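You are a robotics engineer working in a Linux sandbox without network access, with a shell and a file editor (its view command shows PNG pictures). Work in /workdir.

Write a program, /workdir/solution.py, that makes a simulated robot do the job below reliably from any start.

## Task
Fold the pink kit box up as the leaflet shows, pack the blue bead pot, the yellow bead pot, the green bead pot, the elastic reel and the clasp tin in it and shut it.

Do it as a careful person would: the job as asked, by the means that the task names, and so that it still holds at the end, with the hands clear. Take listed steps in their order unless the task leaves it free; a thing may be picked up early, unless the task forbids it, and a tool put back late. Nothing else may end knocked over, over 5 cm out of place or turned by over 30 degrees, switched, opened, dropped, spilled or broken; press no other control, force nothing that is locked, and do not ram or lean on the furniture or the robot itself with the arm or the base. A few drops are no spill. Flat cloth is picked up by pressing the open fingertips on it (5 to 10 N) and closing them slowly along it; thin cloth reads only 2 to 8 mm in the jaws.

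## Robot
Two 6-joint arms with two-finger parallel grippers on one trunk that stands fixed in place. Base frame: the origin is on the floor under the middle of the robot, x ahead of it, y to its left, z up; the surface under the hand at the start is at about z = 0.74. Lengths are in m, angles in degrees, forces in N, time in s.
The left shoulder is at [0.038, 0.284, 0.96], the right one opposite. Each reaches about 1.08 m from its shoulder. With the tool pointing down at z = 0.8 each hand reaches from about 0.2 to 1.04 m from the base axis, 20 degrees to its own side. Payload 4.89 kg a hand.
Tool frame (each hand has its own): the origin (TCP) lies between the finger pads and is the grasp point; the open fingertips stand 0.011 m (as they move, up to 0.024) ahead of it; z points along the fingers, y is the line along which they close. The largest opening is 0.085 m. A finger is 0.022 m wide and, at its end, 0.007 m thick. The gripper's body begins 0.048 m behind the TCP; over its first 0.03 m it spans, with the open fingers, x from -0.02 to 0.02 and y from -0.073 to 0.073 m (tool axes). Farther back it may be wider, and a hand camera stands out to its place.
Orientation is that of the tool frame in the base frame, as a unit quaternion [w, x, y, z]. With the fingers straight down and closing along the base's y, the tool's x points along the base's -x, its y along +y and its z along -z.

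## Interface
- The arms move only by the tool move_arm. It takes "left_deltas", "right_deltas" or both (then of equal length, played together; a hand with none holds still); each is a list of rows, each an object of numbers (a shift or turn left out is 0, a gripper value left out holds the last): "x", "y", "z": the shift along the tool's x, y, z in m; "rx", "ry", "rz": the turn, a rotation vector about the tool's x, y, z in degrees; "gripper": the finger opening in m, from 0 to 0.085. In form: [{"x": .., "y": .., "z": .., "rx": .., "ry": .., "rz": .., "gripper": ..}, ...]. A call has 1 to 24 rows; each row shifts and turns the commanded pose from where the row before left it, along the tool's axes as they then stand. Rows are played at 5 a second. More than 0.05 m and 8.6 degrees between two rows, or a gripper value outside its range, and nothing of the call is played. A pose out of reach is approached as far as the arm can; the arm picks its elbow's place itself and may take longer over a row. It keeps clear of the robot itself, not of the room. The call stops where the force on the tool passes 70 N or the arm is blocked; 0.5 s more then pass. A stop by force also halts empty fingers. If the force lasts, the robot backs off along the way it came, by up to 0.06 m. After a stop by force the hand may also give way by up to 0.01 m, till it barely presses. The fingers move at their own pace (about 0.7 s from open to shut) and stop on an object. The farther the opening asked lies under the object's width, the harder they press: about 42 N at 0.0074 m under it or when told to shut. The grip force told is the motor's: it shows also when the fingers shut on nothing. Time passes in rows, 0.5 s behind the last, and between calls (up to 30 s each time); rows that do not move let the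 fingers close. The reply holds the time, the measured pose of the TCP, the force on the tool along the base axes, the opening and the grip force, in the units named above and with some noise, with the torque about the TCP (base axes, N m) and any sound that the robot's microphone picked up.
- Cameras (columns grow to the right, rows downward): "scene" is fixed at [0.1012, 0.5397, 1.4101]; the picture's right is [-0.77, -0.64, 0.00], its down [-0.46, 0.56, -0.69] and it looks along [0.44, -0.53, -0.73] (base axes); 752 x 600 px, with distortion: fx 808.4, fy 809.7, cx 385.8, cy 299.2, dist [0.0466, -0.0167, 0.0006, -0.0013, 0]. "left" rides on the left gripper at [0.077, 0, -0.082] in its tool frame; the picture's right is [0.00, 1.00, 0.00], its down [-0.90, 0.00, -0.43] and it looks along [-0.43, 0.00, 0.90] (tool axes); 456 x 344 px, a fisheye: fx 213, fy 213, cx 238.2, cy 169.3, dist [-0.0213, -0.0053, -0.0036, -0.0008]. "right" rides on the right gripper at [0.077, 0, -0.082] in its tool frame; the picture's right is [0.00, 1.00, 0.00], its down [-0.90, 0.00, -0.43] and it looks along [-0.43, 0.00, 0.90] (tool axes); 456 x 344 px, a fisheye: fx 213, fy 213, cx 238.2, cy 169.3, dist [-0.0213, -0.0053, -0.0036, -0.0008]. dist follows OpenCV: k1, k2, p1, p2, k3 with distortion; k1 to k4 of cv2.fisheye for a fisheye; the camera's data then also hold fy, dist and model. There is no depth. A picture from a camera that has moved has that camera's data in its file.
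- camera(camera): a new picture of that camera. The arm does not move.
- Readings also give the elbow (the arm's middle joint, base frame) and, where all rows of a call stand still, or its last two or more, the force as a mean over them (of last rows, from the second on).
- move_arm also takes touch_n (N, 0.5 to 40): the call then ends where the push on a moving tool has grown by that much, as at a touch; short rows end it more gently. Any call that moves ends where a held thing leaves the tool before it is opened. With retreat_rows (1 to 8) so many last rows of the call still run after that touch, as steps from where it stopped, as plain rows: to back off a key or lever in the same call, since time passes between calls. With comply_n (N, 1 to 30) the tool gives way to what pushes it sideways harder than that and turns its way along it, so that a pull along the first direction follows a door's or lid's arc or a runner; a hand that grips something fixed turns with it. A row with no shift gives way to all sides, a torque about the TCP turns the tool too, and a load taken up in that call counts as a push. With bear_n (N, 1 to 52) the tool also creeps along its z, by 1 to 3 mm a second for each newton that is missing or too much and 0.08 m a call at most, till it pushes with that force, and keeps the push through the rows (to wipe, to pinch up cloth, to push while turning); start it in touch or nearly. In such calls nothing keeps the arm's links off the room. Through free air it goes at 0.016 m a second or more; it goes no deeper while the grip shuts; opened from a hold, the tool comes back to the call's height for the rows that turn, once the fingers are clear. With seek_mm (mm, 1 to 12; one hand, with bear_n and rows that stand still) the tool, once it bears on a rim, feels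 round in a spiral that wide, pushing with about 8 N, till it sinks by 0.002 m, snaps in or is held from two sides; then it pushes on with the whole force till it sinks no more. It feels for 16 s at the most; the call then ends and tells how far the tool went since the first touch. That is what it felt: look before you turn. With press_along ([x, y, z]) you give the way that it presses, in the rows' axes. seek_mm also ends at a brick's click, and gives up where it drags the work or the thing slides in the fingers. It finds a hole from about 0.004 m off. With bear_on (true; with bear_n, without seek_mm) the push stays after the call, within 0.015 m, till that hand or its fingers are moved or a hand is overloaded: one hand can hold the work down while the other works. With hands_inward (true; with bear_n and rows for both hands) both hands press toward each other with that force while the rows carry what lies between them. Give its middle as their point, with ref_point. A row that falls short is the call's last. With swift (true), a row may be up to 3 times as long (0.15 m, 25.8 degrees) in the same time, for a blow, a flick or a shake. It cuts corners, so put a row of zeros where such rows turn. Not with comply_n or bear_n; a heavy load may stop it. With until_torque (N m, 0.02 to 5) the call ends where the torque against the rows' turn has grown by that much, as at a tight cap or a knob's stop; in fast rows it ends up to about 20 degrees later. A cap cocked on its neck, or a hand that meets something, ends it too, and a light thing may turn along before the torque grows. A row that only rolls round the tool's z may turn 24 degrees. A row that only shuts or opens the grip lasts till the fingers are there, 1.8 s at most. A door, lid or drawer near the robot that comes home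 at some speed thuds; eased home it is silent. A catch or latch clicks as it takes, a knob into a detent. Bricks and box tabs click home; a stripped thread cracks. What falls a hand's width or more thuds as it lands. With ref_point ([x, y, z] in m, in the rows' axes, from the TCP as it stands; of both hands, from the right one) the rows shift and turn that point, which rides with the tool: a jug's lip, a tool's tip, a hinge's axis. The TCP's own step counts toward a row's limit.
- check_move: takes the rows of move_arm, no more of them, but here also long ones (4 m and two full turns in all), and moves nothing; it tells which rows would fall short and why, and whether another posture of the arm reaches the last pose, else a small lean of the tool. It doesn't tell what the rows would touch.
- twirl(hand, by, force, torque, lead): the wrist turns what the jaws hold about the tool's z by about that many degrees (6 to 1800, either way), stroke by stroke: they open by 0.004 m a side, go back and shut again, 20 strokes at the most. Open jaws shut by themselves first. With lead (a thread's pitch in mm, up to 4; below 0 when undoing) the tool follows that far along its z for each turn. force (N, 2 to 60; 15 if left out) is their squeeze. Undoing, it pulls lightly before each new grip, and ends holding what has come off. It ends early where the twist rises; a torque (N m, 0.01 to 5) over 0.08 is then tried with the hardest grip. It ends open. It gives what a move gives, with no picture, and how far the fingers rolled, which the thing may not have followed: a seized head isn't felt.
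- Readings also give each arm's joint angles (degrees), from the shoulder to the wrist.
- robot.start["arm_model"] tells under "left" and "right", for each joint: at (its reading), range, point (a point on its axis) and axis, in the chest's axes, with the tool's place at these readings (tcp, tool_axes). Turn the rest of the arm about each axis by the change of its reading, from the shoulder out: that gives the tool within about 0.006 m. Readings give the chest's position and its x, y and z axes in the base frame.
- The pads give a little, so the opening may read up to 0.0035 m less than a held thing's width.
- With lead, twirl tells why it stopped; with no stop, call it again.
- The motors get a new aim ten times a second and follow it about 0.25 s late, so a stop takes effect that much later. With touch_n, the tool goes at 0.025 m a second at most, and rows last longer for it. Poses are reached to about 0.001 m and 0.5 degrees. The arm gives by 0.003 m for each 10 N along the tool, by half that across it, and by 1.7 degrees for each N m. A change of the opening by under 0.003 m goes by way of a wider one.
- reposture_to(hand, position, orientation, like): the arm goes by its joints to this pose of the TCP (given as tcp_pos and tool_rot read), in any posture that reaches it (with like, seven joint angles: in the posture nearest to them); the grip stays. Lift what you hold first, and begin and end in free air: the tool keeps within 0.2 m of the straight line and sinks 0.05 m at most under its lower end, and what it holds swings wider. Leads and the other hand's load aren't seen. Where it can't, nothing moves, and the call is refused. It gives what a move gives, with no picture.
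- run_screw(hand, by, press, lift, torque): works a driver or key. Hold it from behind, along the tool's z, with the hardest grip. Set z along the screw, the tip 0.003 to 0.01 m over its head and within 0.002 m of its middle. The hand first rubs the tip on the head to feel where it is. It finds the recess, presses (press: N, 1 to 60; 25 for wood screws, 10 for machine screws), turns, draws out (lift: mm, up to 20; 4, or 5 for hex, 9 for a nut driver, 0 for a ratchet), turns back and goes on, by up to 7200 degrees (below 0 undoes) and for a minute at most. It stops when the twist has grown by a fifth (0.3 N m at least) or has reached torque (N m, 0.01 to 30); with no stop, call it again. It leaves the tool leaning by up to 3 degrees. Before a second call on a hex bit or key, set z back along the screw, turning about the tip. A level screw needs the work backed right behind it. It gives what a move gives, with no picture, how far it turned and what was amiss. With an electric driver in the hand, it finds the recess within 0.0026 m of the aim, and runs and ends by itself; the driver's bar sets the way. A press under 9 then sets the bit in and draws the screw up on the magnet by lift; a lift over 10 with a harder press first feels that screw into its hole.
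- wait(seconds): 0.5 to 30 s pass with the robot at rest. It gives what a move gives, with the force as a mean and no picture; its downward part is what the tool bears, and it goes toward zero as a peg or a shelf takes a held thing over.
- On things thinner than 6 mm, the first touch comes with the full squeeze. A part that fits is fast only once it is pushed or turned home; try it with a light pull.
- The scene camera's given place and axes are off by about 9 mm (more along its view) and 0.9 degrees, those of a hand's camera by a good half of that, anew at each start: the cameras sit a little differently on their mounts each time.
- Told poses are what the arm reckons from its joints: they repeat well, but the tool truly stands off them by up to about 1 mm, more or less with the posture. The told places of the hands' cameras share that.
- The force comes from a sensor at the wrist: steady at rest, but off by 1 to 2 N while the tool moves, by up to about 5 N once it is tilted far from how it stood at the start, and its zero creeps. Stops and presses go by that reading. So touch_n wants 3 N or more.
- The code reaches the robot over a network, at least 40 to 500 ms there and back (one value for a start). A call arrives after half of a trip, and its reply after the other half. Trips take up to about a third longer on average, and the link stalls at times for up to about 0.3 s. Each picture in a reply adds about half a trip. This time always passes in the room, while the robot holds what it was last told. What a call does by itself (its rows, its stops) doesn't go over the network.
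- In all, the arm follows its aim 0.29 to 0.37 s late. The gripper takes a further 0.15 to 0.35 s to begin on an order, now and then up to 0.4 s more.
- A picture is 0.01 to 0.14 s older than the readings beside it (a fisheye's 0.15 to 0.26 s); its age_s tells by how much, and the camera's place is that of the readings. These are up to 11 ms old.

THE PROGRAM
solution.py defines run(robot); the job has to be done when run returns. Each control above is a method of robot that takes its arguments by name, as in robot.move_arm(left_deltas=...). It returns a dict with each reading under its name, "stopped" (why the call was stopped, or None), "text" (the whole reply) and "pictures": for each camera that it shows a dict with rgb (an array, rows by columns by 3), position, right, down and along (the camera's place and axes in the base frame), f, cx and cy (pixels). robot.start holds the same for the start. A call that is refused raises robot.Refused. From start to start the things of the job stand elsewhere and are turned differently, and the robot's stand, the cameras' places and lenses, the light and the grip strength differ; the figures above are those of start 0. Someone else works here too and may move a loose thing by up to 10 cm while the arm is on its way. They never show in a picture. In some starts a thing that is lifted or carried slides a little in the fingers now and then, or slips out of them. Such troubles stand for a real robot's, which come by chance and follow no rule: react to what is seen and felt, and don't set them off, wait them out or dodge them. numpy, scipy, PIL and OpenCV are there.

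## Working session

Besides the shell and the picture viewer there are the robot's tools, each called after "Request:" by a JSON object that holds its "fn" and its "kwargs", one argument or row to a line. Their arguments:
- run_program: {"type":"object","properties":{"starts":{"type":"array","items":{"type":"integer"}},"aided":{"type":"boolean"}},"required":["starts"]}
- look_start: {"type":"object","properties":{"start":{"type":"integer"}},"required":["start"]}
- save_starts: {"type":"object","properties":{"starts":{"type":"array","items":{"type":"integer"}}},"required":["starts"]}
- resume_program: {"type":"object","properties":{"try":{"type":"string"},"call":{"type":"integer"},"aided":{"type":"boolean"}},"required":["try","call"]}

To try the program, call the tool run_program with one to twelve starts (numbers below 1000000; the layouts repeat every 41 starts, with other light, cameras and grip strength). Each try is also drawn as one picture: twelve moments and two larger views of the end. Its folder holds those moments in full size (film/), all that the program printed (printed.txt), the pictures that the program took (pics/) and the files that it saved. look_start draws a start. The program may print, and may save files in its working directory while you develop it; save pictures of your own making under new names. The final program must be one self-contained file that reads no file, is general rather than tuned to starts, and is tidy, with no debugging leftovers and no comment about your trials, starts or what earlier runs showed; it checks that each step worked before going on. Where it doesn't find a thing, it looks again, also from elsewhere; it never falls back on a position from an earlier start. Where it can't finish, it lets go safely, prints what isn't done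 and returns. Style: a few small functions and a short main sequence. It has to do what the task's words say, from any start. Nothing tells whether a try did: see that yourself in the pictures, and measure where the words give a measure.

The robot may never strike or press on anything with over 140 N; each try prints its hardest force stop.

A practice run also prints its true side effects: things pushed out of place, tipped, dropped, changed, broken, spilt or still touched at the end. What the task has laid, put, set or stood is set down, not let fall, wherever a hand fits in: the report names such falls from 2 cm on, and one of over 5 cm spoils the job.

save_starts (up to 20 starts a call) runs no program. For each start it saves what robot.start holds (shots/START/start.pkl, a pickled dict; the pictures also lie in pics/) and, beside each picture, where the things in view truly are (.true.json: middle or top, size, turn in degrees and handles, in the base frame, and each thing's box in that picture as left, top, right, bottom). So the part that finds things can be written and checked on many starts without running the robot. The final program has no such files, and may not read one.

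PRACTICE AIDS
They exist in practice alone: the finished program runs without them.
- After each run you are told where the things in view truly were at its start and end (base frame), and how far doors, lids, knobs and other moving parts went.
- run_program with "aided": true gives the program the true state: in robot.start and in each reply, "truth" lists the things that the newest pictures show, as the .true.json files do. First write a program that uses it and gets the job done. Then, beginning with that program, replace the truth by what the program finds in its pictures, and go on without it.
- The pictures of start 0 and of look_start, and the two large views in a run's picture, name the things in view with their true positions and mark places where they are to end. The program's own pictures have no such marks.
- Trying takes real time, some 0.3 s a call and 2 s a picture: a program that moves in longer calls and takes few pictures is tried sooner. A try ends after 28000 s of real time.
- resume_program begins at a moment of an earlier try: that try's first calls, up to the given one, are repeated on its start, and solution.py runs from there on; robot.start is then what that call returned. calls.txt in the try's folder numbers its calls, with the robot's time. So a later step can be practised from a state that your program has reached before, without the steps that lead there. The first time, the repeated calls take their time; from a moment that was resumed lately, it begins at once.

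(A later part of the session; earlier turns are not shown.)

```bash
cd /workdir; ls; ls dev dev/src; cat dev/src/a_geo.py
```

```text
dev
pics
runs
shots
solution.py
start0
dev:
cam.py
e.py
e27.py
e36.py
e39.py
last.sh
lay.py
lib0.py
log.sh
m.png
mont.py
p1.py
src
t_it.py
t_see.py

dev/src:
a_geo.py
b_see.py
c_arm.py
d_cell.py
"""Fold the pink kit box, pack the five things in it and shut it.

Poses are 4 x 4 matrices.  The box frame lies on the table under the middle of
the box's floor, with y toward the lid and z up.  One hand holds the card down
while the other folds; which hand does what is planned anew for each fold.
"""
from itertools import product

import cv2
import numpy as np
from scipy import ndimage
from scipy.optimize import least_squares
from scipy.spatial import cKDTree
from scipy.spatial.distance import cdist
from scipy.spatial.transform import Rotation

X, Y, Z = np.eye(3)
TABLE = 0.74        # height of the table top
CARD = 0.0026       # thickness of the card
TIP = 0.0235        # how far the shut fingertips stand ahead of the TCP
HOVER = 0.1         # height at which the fingertips pass over the walls
HANDS = {'left': 1, 'right': -1}
SIDES = {'right': 1, 'left': -1}

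# For each thing: its width between the jaws and its place in the box.
THINGS = {
    'blue bead pot': (0.037, (-0.002, 0.003)),
    'yellow bead pot': (0.037, (0.0, -0.042)),
    'green bead pot': (0.037, (-0.047, 0.003)),
    'elastic reel': (0.044, (0.046, 0.003)),
    'clasp tin': (0.051, (0.0, 0.049)),
}
THING_HEIGHT = 0.017


class Trouble(Exception):
    """A step did not go as it should."""


# ---------------------------------------------------------------- geometry

def sin(degrees):
    return np.sin(np.radians(degrees))


def cos(degrees):
    return np.cos(np.radians(degrees))


def norm(vectors):
    return np.linalg.norm(vectors, axis=-1)


def unit(vectors):
    return vectors / (norm(vectors)[..., None] + 1e-12)


def shift(x=0.0, y=0.0, z=0.0):
    pose = np.eye(4)
    pose[:3, 3] = x, y, z
    return pose


def turn(axis, degrees, about=(0, 0, 0)):
    pose = np.eye(4)
    pose[:3, :3] = cv2.Rodrigues(np.radians(degrees) * np.asarray(axis, float))[0]
    pose[:3, 3] = about - pose[:3, :3] @ about
    return pose


def carry(pose, points):
    return np.asarray(points) @ pose[:3, :3].T + pose[:3, 3]


def grid(xs, ys):
    return np.array([(x, y, 0.0) for x, y in product(xs, ys)])


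def tool(point, yaw=0, lean=(0, 0), at=(0, 0, TIP)):
    """A tool that points down with its own point `at` on `point`.

    Its x axis points to `yaw`; its wrist leans toward x and y by `lean`.
    """
    return (shift(*point) @ turn((-lean[1], lean[0], 0), 1) @ turn(Z, yaw)
            @ turn(X, 180) @ shift(*-np.asarray(at)))


# ---------------------------------------------------------------- the box

class Panel:
    """A flat piece of the blank; its crease's frame has x pointing across it."""

    def __init__(self, parent, hinge, heading, corners):
        self.parent = parent
        self.crease = shift(*hinge) @ turn(Z, heading)
        corners = np.array([(x, y, CARD / 2) for x, y in corners])
        if cv2.contourArea(np.float32(corners[:, :2]), oriented=True) < 0:
            corners = corners[::-1]
        sides = [np.linspace(a, b, int(norm(b - a) / 0.008) + 1, endpoint=False)
                 for a, b in zip(corners, np.roll(corners, -1, axis=0))]
        self.outline = np.vstack(sides)
        self.reach = carry(np.linalg.inv(self.crease), corners)[:, 0].max()

    def folded(self, angle):
        return turn(-self.crease[:3, 1], angle, self.crease[:3, 3] + Z * CARD / 2)


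def cut_blank():
    def whole(*half):
        return list(half) + [(-x, y) for x, y in half[::-1]]

    panels = {
        'floor': Panel(None, (0, 0), 0, whole((.0765, -.0815), (.0765, .0818))),
        'front wall': Panel('floor', (0, -.0815), -90, whole((.078, -.1315), (.078, -.0815))),
        'wall top': Panel('front wall', (0, -.1315), -90, whole((.074, -.1384), (.074, -.1315))),
        'inner wall': Panel('wall top', (0, -.1384), -90, whole(
            (.023, -.1865), (.028, -.1895), (.057, -.1895), (.061, -.1865), (.071, -.1865),
            (.074, -.1384))),
        'back wall': Panel('floor', (0, .0818), 90, whole((.076, .0818), (.076, .1319))),
        'lid': Panel('back wall', (0, .1319), 90, whole((.072, .1319), (.072, .2846))),
        'flap': Panel('lid', (0, .2846), 90, whole((.0665, .2846), (.055, .326))),
    }
    side = np.array([(.0765, -.078), (.1267, -.078), (.1267, .078), (.0765, .078)])
    ear = np.array([(.0803, .078), (.1245, .078), (.1245, .117), (.114, .1365), (.0803, .1365)])
    wing = np.array([(.072, .139), (.08, .14), (.087, .144), (.097, .154), (.1055, .167),
                     (.1135, .183), (.1135, .261), (.072, .279)])
    for name, sx in SIDES.items():
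        panels[f'{name} side'] = Panel('floor', (sx * .0765, 0), 90 - 90 * sx, side * (sx, 1))
        panels[f'{name} wing'] = Panel('lid', (sx * .072, .222), 90 - 90 * sx, wing * (sx, 1))
        for end, sy in (('front', -1), ('back', 1)):
            panels[f'{name} {end} ear'] = Panel(f'{name} side', (sx * .1, sy * .078), 90 * sy,
                                                ear * (sx, sy))
    return panels


PANELS = cut_blank()


class Box:
    """Where the box is and how far each of its creases is bent."""

    def __init__(self, pose, angles=()):
        self.pose = pose
        self.angles = {**dict.fromkeys(PANELS, 0.0), **dict(angles)}

    def bent(self, angles):
        return Box(self.pose, {**self.angles, **angles})

    def frames(self):
        frames = {}
        for name, panel in PANELS.items():
            frames[name] = frames.get(panel.parent, self.pose) @ panel.folded(self.angles[name])
        return frames

    def outlines(self):
        return {name: carry(frame, PANELS[name].outline) for name, frame in self.frames().items()}

    def raised(self, without=()):
        """Points on all card that stands up from the table."""
        points = np.vstack([line.mean(0) + share * (line - line.mean(0))
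                            for name, line in self.outlines().items() if name not in without
                            for share in (1, 0.65, 0.3)])
        return points[points[:, 2] > TABLE + 0.012]
```

```bash
cd /workdir; cat dev/src/b_see.py
```

```text
# ---------------------------------------------------------------- seeing

def sample(image, pixels):
    """The image's values at rows of (column, row) places, 0 outside it."""
    return cv2.remap(np.float32(image), np.float32(pixels), None, cv2.INTER_LINEAR)


def disc(size):
    return cv2.getStructuringElement(cv2.MORPH_ELLIPSE, (size, size))


class Picture:
    """A hand camera's picture; `mount` corrects the camera's told place."""

    def __init__(self, data, mount):
        self.data, self.mount = data, mount
        self.told = np.eye(4)
        self.told[:3] = np.transpose([data[key] for key in ('right', 'down', 'along', 'position')])
        rgb = cv2.GaussianBlur(np.float32(data['rgb']), (0, 0), 0.7) + 4
        self.red = rgb[..., 0]
        self.lit = rgb.max(axis=2) > 45
        tint = cv2.GaussianBlur(np.log(rgb[..., ::2] / rgb[..., 1:2]), (0, 0), 0.7)
        bluish = self.lit & (tint[..., 0] < -0.12) & (tint[..., 1] > 0.03)
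        # How much redder and bluer than the table each pixel is.
        self.tint = tint - (np.median(tint[bluish], axis=0) if bluish.any() else (-0.22, 0.14))
        redder, bluer = self.tint[..., 0], self.tint[..., 1]
        self.pink = self.lit & (redder + bluer > 0.15) & (redder > 0.14) & (bluer > -0.17)
        self.table = self.lit & (abs(redder + bluer) < 0.11) & (abs(bluer - redder - 0.06) < 0.2)

    def frame(self):
        return self.told @ shift(*self.mount[:3]) @ turn(self.mount[3:], 1)

    def pixels(self, points):
        local = carry(np.linalg.inv(self.frame()), points)
        off_axis = norm(local[..., :2]) + 1e-9
        angle = np.minimum(np.arctan2(off_axis, local[..., 2]), 1.5)
        bent = angle * np.polyval([*self.data['dist'][3::-1], 1], angle ** 2)
        focal, centre = (self.data['f'], self.data['fy']), (self.data['cx'], self.data['cy'])
        return centre + local[..., :2] * (bent / off_axis)[..., None] * focal


class Chart:
    """A square grid over the table, to draw pictures on as seen from above."""

    def __init__(self, centre, half, pitch):
        self.corner, self.pitch = np.asarray(centre[:2]) - half, pitch
        self.size = int(2 * half / pitch)

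    def cells(self, points):
        return (np.asarray(points)[..., :2] - self.corner) / self.pitch

    def places(self, cells, height=0.0):
        flat = self.corner + np.asarray(cells) * self.pitch
        return np.concatenate([flat, np.full_like(flat[..., :1], TABLE + height)], axis=-1)

    def points(self, height=0.0):
        return self.places(np.indices((self.size, self.size)).T, height)

    def footprint(self, box):
        mask = np.zeros((self.size, self.size), np.uint8)
        for line in box.outlines().values():
            cv2.fillPoly(mask, [np.int32(self.cells(line) * 16)], 1, shift=4)
        return mask


def search_box(angles, pictures):
    """The rough pose at which a box, so folded, best covers what is pink."""
    chart, stencil = Chart((0.55, 0), 0.8, 0.006), Chart((0, 0), 0.372, 0.006)
    votes = sum(sample(p.pink - 1.0 * p.table, p.pixels(chart.points())) for p in pictures)
    votes = np.clip(votes, -1, 1)
    finds = []
    for yaw in range(0, 360, 3):
        inside = np.float32(stencil.footprint(Box(turn(Z, yaw), angles)))
        around = cv2.dilate(inside, disc(9)) - inside
        _, score, _, corner = cv2.minMaxLoc(cv2.matchTemplate(votes, inside - around, cv2.TM_CCORR))
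        finds.append((score / inside.sum(), yaw, corner))
    score, yaw, corner = max(finds)
    if score < 0.35:
        return None
    return Box(shift(*chart.places(corner + stencil.cells((0, 0)))) @ turn(Z, yaw), angles)


def faces_seen(box, picture):
    """For each panel: the outline of its face toward the camera, and that in pixels."""
    eye, faces = picture.frame()[:3, 3], {}
    for name, frame in box.frames().items():
        facing = np.sign(carry(np.linalg.inv(frame), eye)[2] - CARD / 2)
        line = (PANELS[name].outline + facing * Z * CARD / 2)[::1 if facing > 0 else -1]
        faces[name] = line, picture.pixels(carry(frame, line))
    return faces


def silhouette(faces, picture):
    mask = np.zeros(picture.red.shape, np.uint8)
    for _, pixels in faces.values():
        cv2.fillPoly(mask, [np.int32(pixels * 16)], 1, shift=4)
    return mask


def match_edges(box, picture, reach):
    """Pairs outline points with the card's edges that lie within `reach` pixels.

    Gives (panel, points on the blank, pixels of the edges, their normals).
    """
    faces = faces_seen(box, picture)
    covered = silhouette(faces, picture)
    steps = np.arange(-reach, reach + 0.1, 0.25)
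    for name, (line, pixels) in faces.items():
        run = np.roll(pixels, -1, axis=0) - pixels
        line, pixels = (line + np.roll(line, -1, axis=0)) / 2, pixels + run / 2
        normals = unit(run[:, ::-1] * (-1, 1))

        def across(image, offsets):
            return sample(image, pixels[:, None] + normals[:, None] * offsets[:, None])

        usable = across(covered, np.arange(2.5, 11, 2)).max(axis=1) < 0.5
        beyond = picture.table
        if name.endswith('ear') and box.angles[name] > 45 and box.angles['wall top'] < 45:
            usable, beyond = abs(line[:, 0]) > 0.115, picture.table | picture.pink
        drop = across(picture.red, steps - 1) - across(picture.red, steps + 1)
        drop *= (across(picture.pink, steps - 2.5) > 0.5) & (across(beyond, steps + 8) > 0.5)
        best = drop.argmax(axis=1)
        found = usable & (drop.max(axis=1) > 12) & (best > 0) & (best < len(steps) - 1)
        if found.any():
            yield name, line[found], (pixels + normals * steps[best, None])[found], normals[found]


def fit_box(box, pictures, mounts=(), reaches=(14, 6, 3)):
    """Fits the box's pose and creases, and any mounts given, to the pictures.

    Gives the fitted box and how many edge points bear out each panel.
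    """
    bent = [name for name, angle in box.angles.items() if angle]
    doubt = np.array([0.01, 0.01, 3] + [8] * len(bent) + [.004, .004, .005, .5, .5, .5] * len(mounts))

    def guess(values):
        x, y, yaw, *rest = values * doubt
        for mount, correction in zip(mounts, np.reshape(rest[len(bent):], (-1, 6))):
            mount[:] = correction
        changed = {name: box.angles[name] + change for name, change in zip(bent, rest)}
        return Box(box.pose @ shift(x, y) @ turn(Z, yaw), {**box.angles, **changed})

    def misses(values):
        frames = guess(values).frames()
        return [((picture.pixels(carry(frames[name], line)) - pixels) * normals).sum(axis=1)
                for picture, name, line, pixels, normals in matches]

    values = np.zeros(len(doubt))
    for reach in reaches:
        matches = [(picture, *match) for picture in pictures
                   for match in match_edges(guess(values), picture, reach)]
        values = least_squares(lambda v: np.concatenate([v, *misses(v)]), values + 1e-3,
                               loss='cauchy', f_scale=reach / 4, x_scale=1e3, max_nfev=10).x
    support = dict.fromkeys(PANELS, 0)
    for match, miss in zip(matches, misses(values)):
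        support[match[1]] += int((abs(miss) < 1.5).sum())
    return guess(values), support


def box_is_there(box, pictures):
    """Whether the pictures show card, not table, where the box should be."""
    pink = table = 0
    for picture in pictures:
        inside = cv2.erode(silhouette(faces_seen(box, picture), picture), disc(7)) > 0
        pink, table = pink + picture.pink[inside].sum(), table + picture.table[inside].sum()
    return table <= 0.04 * pink


def rectangle(mask):
    return cv2.minAreaRect(cv2.findNonZero(np.uint8(mask)))


def name_thing(tint, top_sides):
    """Tells the pots by their colour, the reel and the tin by their white tops."""
    redder, bluer = tint
    short, long = sorted(top_sides)
    if bluer > 0.08 and bluer > redder:
        return 'blue bead pot'
    if redder + bluer < -0.12 and redder < 0.08:
        return 'green bead pot'
    if bluer < -0.24:
        return 'yellow bead pot' if redder < 0.38 else None
    if 0.039 < short and long < min(0.05, 1.17 * short):
        return 'elastic reel'
    return 'clasp tin' if 0.028 < short < 0.041 and 0.043 < long < 0.058 else None


def spot_things(picture, box):
    """The things in the picture: for each, its pose and how poor the view of it is."""
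    eye = picture.frame()[:3, 3]
    chart = Chart(eye, 1.2 * (eye[2] - TABLE), 0.0016)
    pixels = picture.pixels(chart.points(THING_HEIGHT))
    red, tint = sample(picture.red, pixels), sample(picture.tint, pixels)
    usual = cv2.medianBlur(np.uint8(red.clip(0, 255)), 61)
    card = picture.pink & cv2.dilate(silhouette(faces_seen(box, picture), picture), disc(7))
    ground = (sample(picture.table, pixels) > 0.5) & (red < 1.17 * usual) | (sample(card, pixels) > 0.5)
    odd = cv2.morphologyEx(np.uint8(~ground), cv2.MORPH_CLOSE, disc(3))
    blobs, _ = ndimage.label(cv2.morphologyEx(odd, cv2.MORPH_OPEN, disc(15)))
    things = {}
    for index, area in enumerate(np.bincount(blobs.ravel()) * chart.pitch ** 2):
        if not 0.0008 < area < 0.0036:
            continue
        blob = blobs == index
        around = (cv2.dilate(np.uint8(blob), disc(9)) > 0) & ~blob
        centre, sides, yaw = rectangle(blob & (red >= 0.85 * np.percentile(red[blob], 80)))
        name = name_thing(tint[blob].mean(axis=0), np.multiply(sides, chart.pitch))
        if not name or ground[around].mean() < 0.7:
            continue
        place = chart.places(centre)
        if name.endswith('pot'):    # top and side together have their middle halfway up
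            place = chart.places(rectangle(blob)[0])
            place[:2] += (place - eye)[:2] * THING_HEIGHT / 2 / (eye[2] - TABLE)
        poorness = norm(place - eye) + norm((place - eye)[:2])
        if poorness < things.get(name, (None, np.inf))[1]:
            things[name] = shift(*place) @ turn(Z, yaw + 90 * (sides[0] > sides[1])), poorness
    return things


class Ground:
    """Where the table ends and what else stands on it."""

    def __init__(self, box, pictures):
        self.chart = chart = Chart(box.pose[:3, 3], 0.6, 0.005)
        views = [picture.pixels(chart.points()) for picture in pictures]
        table = sum(sample(p.table, view) for p, view in zip(pictures, views)) > 0.9
        table = cv2.morphologyEx(np.uint8(table), cv2.MORPH_OPEN, disc(3)) > 0
        card = cv2.dilate(chart.footprint(box), disc(3)) > 0
        parts, _ = ndimage.label(table | card)
        free = parts == np.bincount(parts[card]).argmax()
        top = np.zeros(free.shape, np.uint8)
        cv2.fillConvexPoly(top, cv2.convexHull(cv2.findNonZero(np.uint8(free & table))), 1)
        depth = ndimage.distance_transform_edt
        self.inland = (depth(top) - depth(1 - top)) * chart.pitch
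        taken = cv2.morphologyEx(np.uint8((top > 0) & ~free), cv2.MORPH_OPEN, disc(13))
        self.room = (depth(1 - taken) - depth(taken)) * chart.pitch
        # The basket with the orange cloth is low; anything else may lean up high.
        cloth = sum(sample(p.lit & (p.tint[..., 0] - p.tint[..., 1] > 0.9), view)
                    for p, view in zip(pictures, views)) > 0.9
        parts, count = ndimage.label(taken)
        low = np.nan_to_num(ndimage.mean(cloth, parts, range(count + 1))) > 0.3
        heights = np.minimum(0.03 + 1.7 * -self.room, np.where(low[parts], 0.07, 0.28))
        self.clutter = (chart.points() + Z * heights[..., None])[::2, ::2][taken[::2, ::2] > 0]

    def read(self, layer, points):
        return sample(layer, self.chart.cells(points))
```

```bash
cd /workdir; cat dev/src/c_arm.py dev/src/d_cell.py
```

```text
# ---------------------------------------------------------------- the arms

def arm_axes(hand, wrist, along):
    """For wrist centres and tool directions: the arm's root, its plane and its wrist axis."""
    side = HANDS[hand]
    root = np.array([0.06, 0.42 * side, 0.96])
    away = (wrist - root)[..., :2]
    pan = np.arctan2(away[..., 1], away[..., 0]) + side * np.arcsin(0.134 / norm(away).clip(0.14))
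    ahead = np.stack([np.cos(pan), np.sin(pan), 0 * pan], axis=-1)
    outward = side * np.cross(Z, ahead)
    return root, ahead, outward, side * unit(np.cross(along, outward))


def wrist_of(poses):
    return poses[..., :3, 3] - 0.242 * poses[..., :3, 2]


def roll_of(hand, poses):
    """The angle of the last joint."""
    x, along = poses[..., :3, 0], poses[..., :3, 2]
    zero = -arm_axes(hand, wrist_of(poses), along)[3]
    return np.degrees(np.arctan2((np.cross(zero, x) * along).sum(-1), (zero * x).sum(-1)))


def between(hand, start, end, shares):
    """Poses on the way from start to end, with the last joint staying in its range."""
    shares = np.asarray(shares)[:, None]
    poses = start + shares[..., None] * (end - start)
    along = poses[:, :3, 2] = unit(poses[:, :3, 2])
    zero = -arm_axes(hand, wrist_of(poses), along)[3]
    roll = (1 - shares) * roll_of(hand, start) + shares * roll_of(hand, end)
    poses[:, :3, 0] = cos(roll) * zero + sin(roll) * np.cross(along, zero)
    poses[:, :3, 1] = np.cross(along, poses[:, :3, 0])
    return poses


def rows_between(hand, start, ends):
    """How many rows the way to each end takes at travelling speed."""
    tilt = np.degrees(norm(ends[..., :3, 2] - start[:3, 2]))
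    roll = roll_of(hand, ends) - roll_of(hand, start)
    return np.hypot(norm(ends[..., :3, 3] - start[:3, 3]) / 0.04, np.hypot(tilt, roll) / 7.5)


def hand_balls(gap):
    """The hand as balls (x, y, z, radius) in the tool frame."""
    balls = [(0, side * y, height, radius) for side in (-1, 1) for y, height, radius in (
        (gap / 2 + .001, .01, .01), (gap / 2 + .001, .028, .01), (.45 * gap + .016, .058, .017),
        (.2 * gap + .045, .082, .017), (.1 * gap + .04, .105, .018))]
    balls += [(0, 0, .085, .02), (0, 0, .125, .038), (0, 0, .165, .04), (0, 0, .215, .042),
              (.077, 0, .105, .021), (.055, 0, .13, .016), (-.045, 0, .14, .022)]
    return np.array(balls) * (1, 1, -1, 1) + (0, 0, TIP, 0)


def arm_balls(hand, poses, gap):
    """Hand and arm as balls for each pose: centres, radii, and how awkward the pose is."""
    wrist = wrist_of(poses)
    root, ahead, outward, axis = arm_axes(hand, wrist, poses[..., :3, 2])
    bend = wrist - 0.1 * axis
    far, high = ((bend - root) * ahead).sum(-1), (bend - root)[..., 2]
    span = np.hypot(far, high)
    rise = np.arctan2(high, far) + np.arccos(((.425 ** 2 + span ** 2 - .392 ** 2) / (.85 * span)).clip(-1, 1))
    elbow = root + 0.425 * (np.cos(rise)[..., None] * ahead + np.sin(rise)[..., None] * Z)
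    joints = [wrist, bend, bend + .127 * outward, elbow, elbow - .138 * outward, root - .138 * outward]
    own = hand_balls(gap)
    centres = [poses[..., :3, :3] @ ball[:3] + poses[..., :3, 3] for ball in own]
    radii = list(own[:, 3])
    for a, b, count, radius in zip(joints, joints[1:], (2, 3, 7, 2, 5), (.052, .052, .05, .065, .06)):
        centres += [a + (b - a) * k / count for k in range(count)]
        radii += [radius] * count
    awkward = (np.exp((abs(roll_of(hand, poses)) - 150) / 3.5) + np.exp((span - 0.76) / 0.01)
               + np.exp((0.2 - span) / 0.01) + np.exp((0.04 - far) / 0.02))
    return np.stack(centres, axis=-2), np.array(radii), awkward


def parked(hand):
    return tool((0.4, 0.42 * HANDS[hand], TABLE + 0.3), 180)


class Arms:
    """Moves the hands through poses in the base frame and keeps their readings."""

    def __init__(self, robot):
        self.robot, self.reading = robot, dict(robot.start)
        self.aim = {hand: self.pose(hand) for hand in HANDS}
        self.gap = dict.fromkeys(HANDS, 0.085)

    def pose(self, hand):
        pose = shift(*self.reading[f'{hand}_tcp_pos'])
        pose[:3, :3] = Rotation.from_quat(np.roll(self.reading[f'{hand}_tool_rot'], -1)).as_matrix()
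        return pose

    def force(self, hand):
        return np.array(self.reading.get(f'{hand}_mean force') or self.reading[f'{hand}_wrist_force'])

    def opening(self, hand):
        return self.reading[f'{hand}_finger_gap']

    def rows(self, paths, step):
        """Cuts paths of equally many poses into rows of at most `step` metres."""
        rows, now = {hand: [] for hand in paths}, dict(self.aim)
        for poses in zip(*paths.values()):
            moves = [np.linalg.inv(now[hand]) @ pose for hand, pose in zip(paths, poses)]
            spins = [Rotation.from_matrix(move[:3, :3]).as_rotvec(degrees=True) for move in moves]
            count = 1 + int(max(max(norm(move[:3, 3]) for move in moves) / step, norm(spins).max() / 8.5))
            for hand, move, spin in zip(paths, moves, spins):
                for k in range(count):
                    values = *(move[:3, 3] @ turn(spin, k / count)[:3, :3]), *spin
                    rows[hand].append({key: float(value) / count for key, value
                                       in zip(('x', 'y', 'z', 'rx', 'ry', 'rz'), values)})
            now.update(zip(paths, poses))
        return rows

    def move(self, paths, step=0.049, gaps=(), **options):
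        """Plays the paths together; gives False where a touch or a slip ended them."""
        rows = self.rows(paths, step)
        for hand, gap in dict(gaps).items():
            rows[hand][0]['gripper'] = self.gap[hand] = float(gap)
        for first in range(0, len(next(iter(rows.values()))), 24):
            chunk = {f'{hand}_deltas': own[first:first + 24] for hand, own in rows.items()}
            self.reading = self.robot.move_arm(**chunk, **options)
            if self.reading['stopped']:
                self.aim = {hand: self.pose(hand) for hand in HANDS}
                return False
        self.aim.update({hand: path[-1] for hand, path in paths.items()})
        return True

    def follow(self, paths, **options):
        if not self.move(paths, **options):
            raise Trouble(f'the arm was stopped ({self.reading["stopped"]})')

    def wait(self, seconds):
        self.reading = self.robot.wait(seconds=seconds)


# ---------------------------------------------------------------- planning

TRUNK = np.array([(0.1, y, z) for y in np.arange(-0.2, 0.21, 0.02) for z in np.arange(0.7, 0.95, 0.02)])
HALF_TURNS = [turn(Z, 0), turn(Z, 180)]
ALL_TURNS = [turn(Z, yaw) for yaw in range(0, 360, 20)]


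def crowding(clearance):
    """The cost of passing something this closely."""
    return 20 * np.exp(-np.maximum(clearance, -0.05) / 0.007)


def pressing(points, leans=(20, 30, 40)):
    """All the ways for a shut hand to stand on one of the points."""
    poses = []
    for lean in [(0, 0)] + [(k * cos(to), k * sin(to)) for k in leans for to in range(0, 360, 30)]:
        for yaw in range(0, 360, 30):
            up = tool((0, 0, 0), yaw, lean)[2, :2].round(2)
            poses.append(tool((0, 0, 0), yaw, lean, at=(*(-np.sign(up) * (0.011, 0.006)), TIP)))
    return np.concatenate([shift(*point) @ poses for point in points])


class Job:
    """A hand at work in a frame that rides on the box."""

    def __init__(self, cell, hand, frame, spin):
        self.cell, self.hand, self.frame, self.spin = cell, hand, frame, spin
        self.zero = np.zeros(3)

    def path(self, poses):
        return [self.cell.box.pose @ self.frame @ pose @ self.spin for pose in poses]

    def move(self, poses, **options):
        self.cell.arms.follow({self.hand: self.path(poses)}, **options)

    def push(self, poses, **options):
        """Moves, stands still and gives the force that the hand then meets."""
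        self.move(poses + poses[-1:] * 3, **options)
        return norm(self.cell.arms.force(self.hand) - self.zero)

    def land(self, pose):
        """Comes straight down to the pose, feeling its way over the last of it."""
        self.move([shift(z=0.022) @ pose] * 3, step=0.03)
        self.zero = self.cell.arms.force(self.hand)
        self.move([pose], step=0.005, touch_n=15)

    def grip(self, gap):
        arms = self.cell.arms
        arms.move({self.hand: [arms.aim[self.hand]]}, gaps={self.hand: gap})
        return arms.opening(self.hand)


class Cell:
    """The robot and what it knows of the box, the things and the table."""

    def __init__(self, robot):
        self.arms = Arms(robot)
        self.mounts = {hand: np.zeros(6) for hand in HANDS}
        self.box = self.ground = self.holder = None
        self.things, self.support = {}, {}

    def picture(self, hand):
        return Picture(self.arms.robot.camera(camera=hand)['pictures'][hand], self.mounts[hand])

    def note_things(self, pictures):
        finds = [find for picture in pictures for find in spot_things(picture, self.box).items()]
        seen = {name: pose for name, (pose, _) in sorted(finds, key=lambda find: -find[1][1])}
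        self.things.update(seen)
        return seen

    def look(self, *hands):
        """Brings the box and the things up to date; gives the things seen."""
        pictures = [self.picture(hand) for hand in hands]
        box, support = fit_box(self.box, pictures)
        if not box_is_there(box, pictures):
            raise Trouble('the box does not look as it should')
        self.box, self.support = box, support
        return self.note_things(pictures)

    def obstacles(self, without=(), stages=()):
        """All that a hand must not touch, with the box as it is and as it will be."""
        points = [TRUNK] + ([self.ground.clutter] if self.ground else [])
        if self.box:
            points += [self.box.bent(angles).raised(without) for angles in ({}, *stages)]
        rim = [(0.022 * cos(a), 0.022 * sin(a), THING_HEIGHT) for a in range(0, 360, 30)]
        points += [carry(pose, rim) for name, pose in self.things.items() if name not in without]
        return cKDTree(np.vstack(points))

    def rate(self, hand, paths, gap, obstacles):
        """The cost of each of the paths for this hand, with its balls."""
        centres, radii, awkward = arm_balls(hand, paths, gap)
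        clearance = obstacles.query(centres, distance_upper_bound=0.12)[0] - radii
        cost = crowding(clearance).max(axis=1).sum(axis=-1) / 2 + awkward.max(axis=1)
        return cost + rows_between(hand, self.arms.aim[hand], paths[:, 0]) / 15, centres, radii

    def stands(self, hand, holds, stages):
        """Where the other hand might be meanwhile: the best poses with costs and balls."""
        aim = self.arms.aim[hand]
        if holds is None:
            poses = between(hand, lifted(aim), parked(hand), np.linspace(0, 1, 7))
        else:
            poses = np.array([aim] * (hand == self.holder) + list(self.box.pose @ holds))
        cost, centres, radii = self.rate(hand, poses[:, None], 0, self.obstacles((), stages))
        cost += 3 * (1 + poses[:, 2, 2])
        best = np.argsort(cost)[:500]
        return poses[best], cost[best], centres[best, 0], radii

    def choose(self, keys, ways, holds, gap, touched, stages, hands):
        """The hand and the way that do the key poses best, and the other hand's pose."""
        paths = np.array([Job(self, None, *way).path(keys) for way in ways])
        obstacles, options = self.obstacles(touched), []
        for hand in hands:
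            cost, centres, radii = self.rate(hand, paths, gap, obstacles)
            poses, extra, others, their_radii = self.stands(other(hand), holds, stages)
            for index in np.argsort(cost)[:4]:
                apart = cdist(others.reshape(-1, 3), centres[index].reshape(-1, 3)) - np.tile(radii, len(keys))
                apart = (apart.min(axis=1).reshape(len(poses), -1) - their_radii).min(axis=1)
                total = cost[index] + extra + crowding(apart - 0.04 * (holds is None))
                options.append((total.min(), hand, ways[index], poses[total.argmin()]))
        total, *best = min(options, key=lambda option: option[0])
        if total > 150:
            raise Trouble('there is no room for the hands')
        return best

    def route_cost(self, paths, obstacles, gaps):
        """How much closer to anything the hands come on the way than at its ends."""
        balls = {hand: arm_balls(hand, np.array(paths.get(hand, [self.arms.aim[hand]])), gaps[hand])
                 for hand in HANDS}
        (left, radii, _), (right, _, _) = balls.values()
        clearances = [(norm(left[:, :, None] - right[:, None]) - radii - radii[:, None]).min(axis=(1, 2))]
        clearances += [(obstacles.query(balls[hand][0], distance_upper_bound=0.12)[0] - radii).min(axis=1)
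                       for hand in paths]
        costs = crowding(np.array(clearances) - 0.01)
        return (costs.max(axis=1) - costs[:, [0, -1]].max(axis=1)).sum()

    def travel(self, goals, gaps=()):
        """Takes hands through free air to their goals, by a detour if need be."""
        aim, obstacles = self.arms.aim, self.obstacles()
        stops = {hand: {'a': aim[hand], 'A': lifted(aim[hand], 0.26), 'P': parked(hand),
                        'G': lifted(goal, 0.26), 'g': goal} for hand, goal in goals.items()}
        routes = []
        for codes in product(('aggg', 'aagg', 'aaag', 'aAGg', 'aPPg', 'aPGg', 'aAPg'), repeat=len(goals)):
            paths = {hand: [aim[hand]] for hand in goals}
            for leg in range(3):
                ends = {hand: (stops[hand][code[leg]], stops[hand][code[leg + 1]])
                        for hand, code in zip(goals, codes)}
                count = int(max(rows_between(hand, *ends[hand]) for hand in goals) + 0.999)
                for hand in goals:
                    paths[hand].extend(between(hand, *ends[hand], np.linspace(0, 1, count + 1)[1:]))
            risk = self.route_cost(paths, obstacles, {**self.arms.gap, **dict(gaps)})
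            routes.append((risk + len(paths[hand]) / 10, paths))
            if risk < 0.5 and len(routes) == 1:
                break
        paths = min(routes, key=lambda route: route[0])[1]
        self.arms.follow({hand: path[1:] + [goals[hand]] * 2 for hand, path in paths.items()}, gaps=gaps)

    def lift(self, *hands):
        """Takes hands straight up to where they pass over the walls."""
        aim = self.arms.aim
        paths = {hand: [lifted(aim[hand])] for hand in hands
                 if lifted(aim[hand])[2, 3] > aim[hand][2, 3] + 0.002}
        if paths:
            self.arms.move(paths, step=0.03)
        if self.holder in hands:
            self.holder = None

    def begin(self, keys, ways, holds=None, gap=0.0, touched=(), stages=(), hands=HANDS, press=0.013):
        """Brings a hand over the first key pose, the other onto a hold or out of the way.

        A way is a frame on the box with a spin of the tool.  `touched` names what
        the working hand may touch, and `stages` the folds that the box will go through.
        """
        if self.holder and not self.still_holds(holds):
            self.lift(*HANDS)
        hand, way, stand = self.choose(keys, ways, holds, gap, touched, stages, hands)
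        job, helper = Job(self, hand, *way), other(hand)
        goals, gaps = {hand: lifted(job.path(keys)[0]), helper: lifted(stand)}, {hand: gap, helper: 0}
        if np.allclose(stand, self.arms.aim[helper]):
            del goals[helper]
        self.lift(*goals)
        self.travel(goals, {hand: gaps[hand] for hand in goals if gaps[hand] != self.arms.gap[hand]})
        if holds is not None:
            self.look(*HANDS)
            if not self.holder:
                self.hold(helper, holds, press)
        return job

    def still_holds(self, holds):
        """Whether the holding hand stands about where one of the holds is."""
        if holds is None:
            return False
        tips = (self.box.pose @ holds @ shift(z=TIP))[:, :3, 3]
        return norm(tips - carry(self.arms.aim[self.holder], Z * TIP)).min() < 0.02

    def hold(self, hand, holds, press):
        """Presses on the hold that the hand is over; the arm gives by `press`."""
        misses = (self.box.pose @ holds - self.arms.aim[hand])[:, :2]
        pose = holds[abs(misses).sum(axis=(1, 2)).argmin()]
        job = Job(self, hand, shift(), shift())
        job.land(shift(z=0.004) @ pose)
        self.holder = hand
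        if job.push([shift(z=-press) @ pose], step=0.004) < 1200 * press:
            raise Trouble('the holding hand does not bear on the card')


def other(hand):
    return 'right' if hand == 'left' else 'left'


def lifted(pose, height=HOVER):
    """The pose, raised until the fingertips are at least this far over the table."""
    return shift(z=max(0.0, TABLE + height - carry(pose, Z * TIP)[2])) @ pose
```

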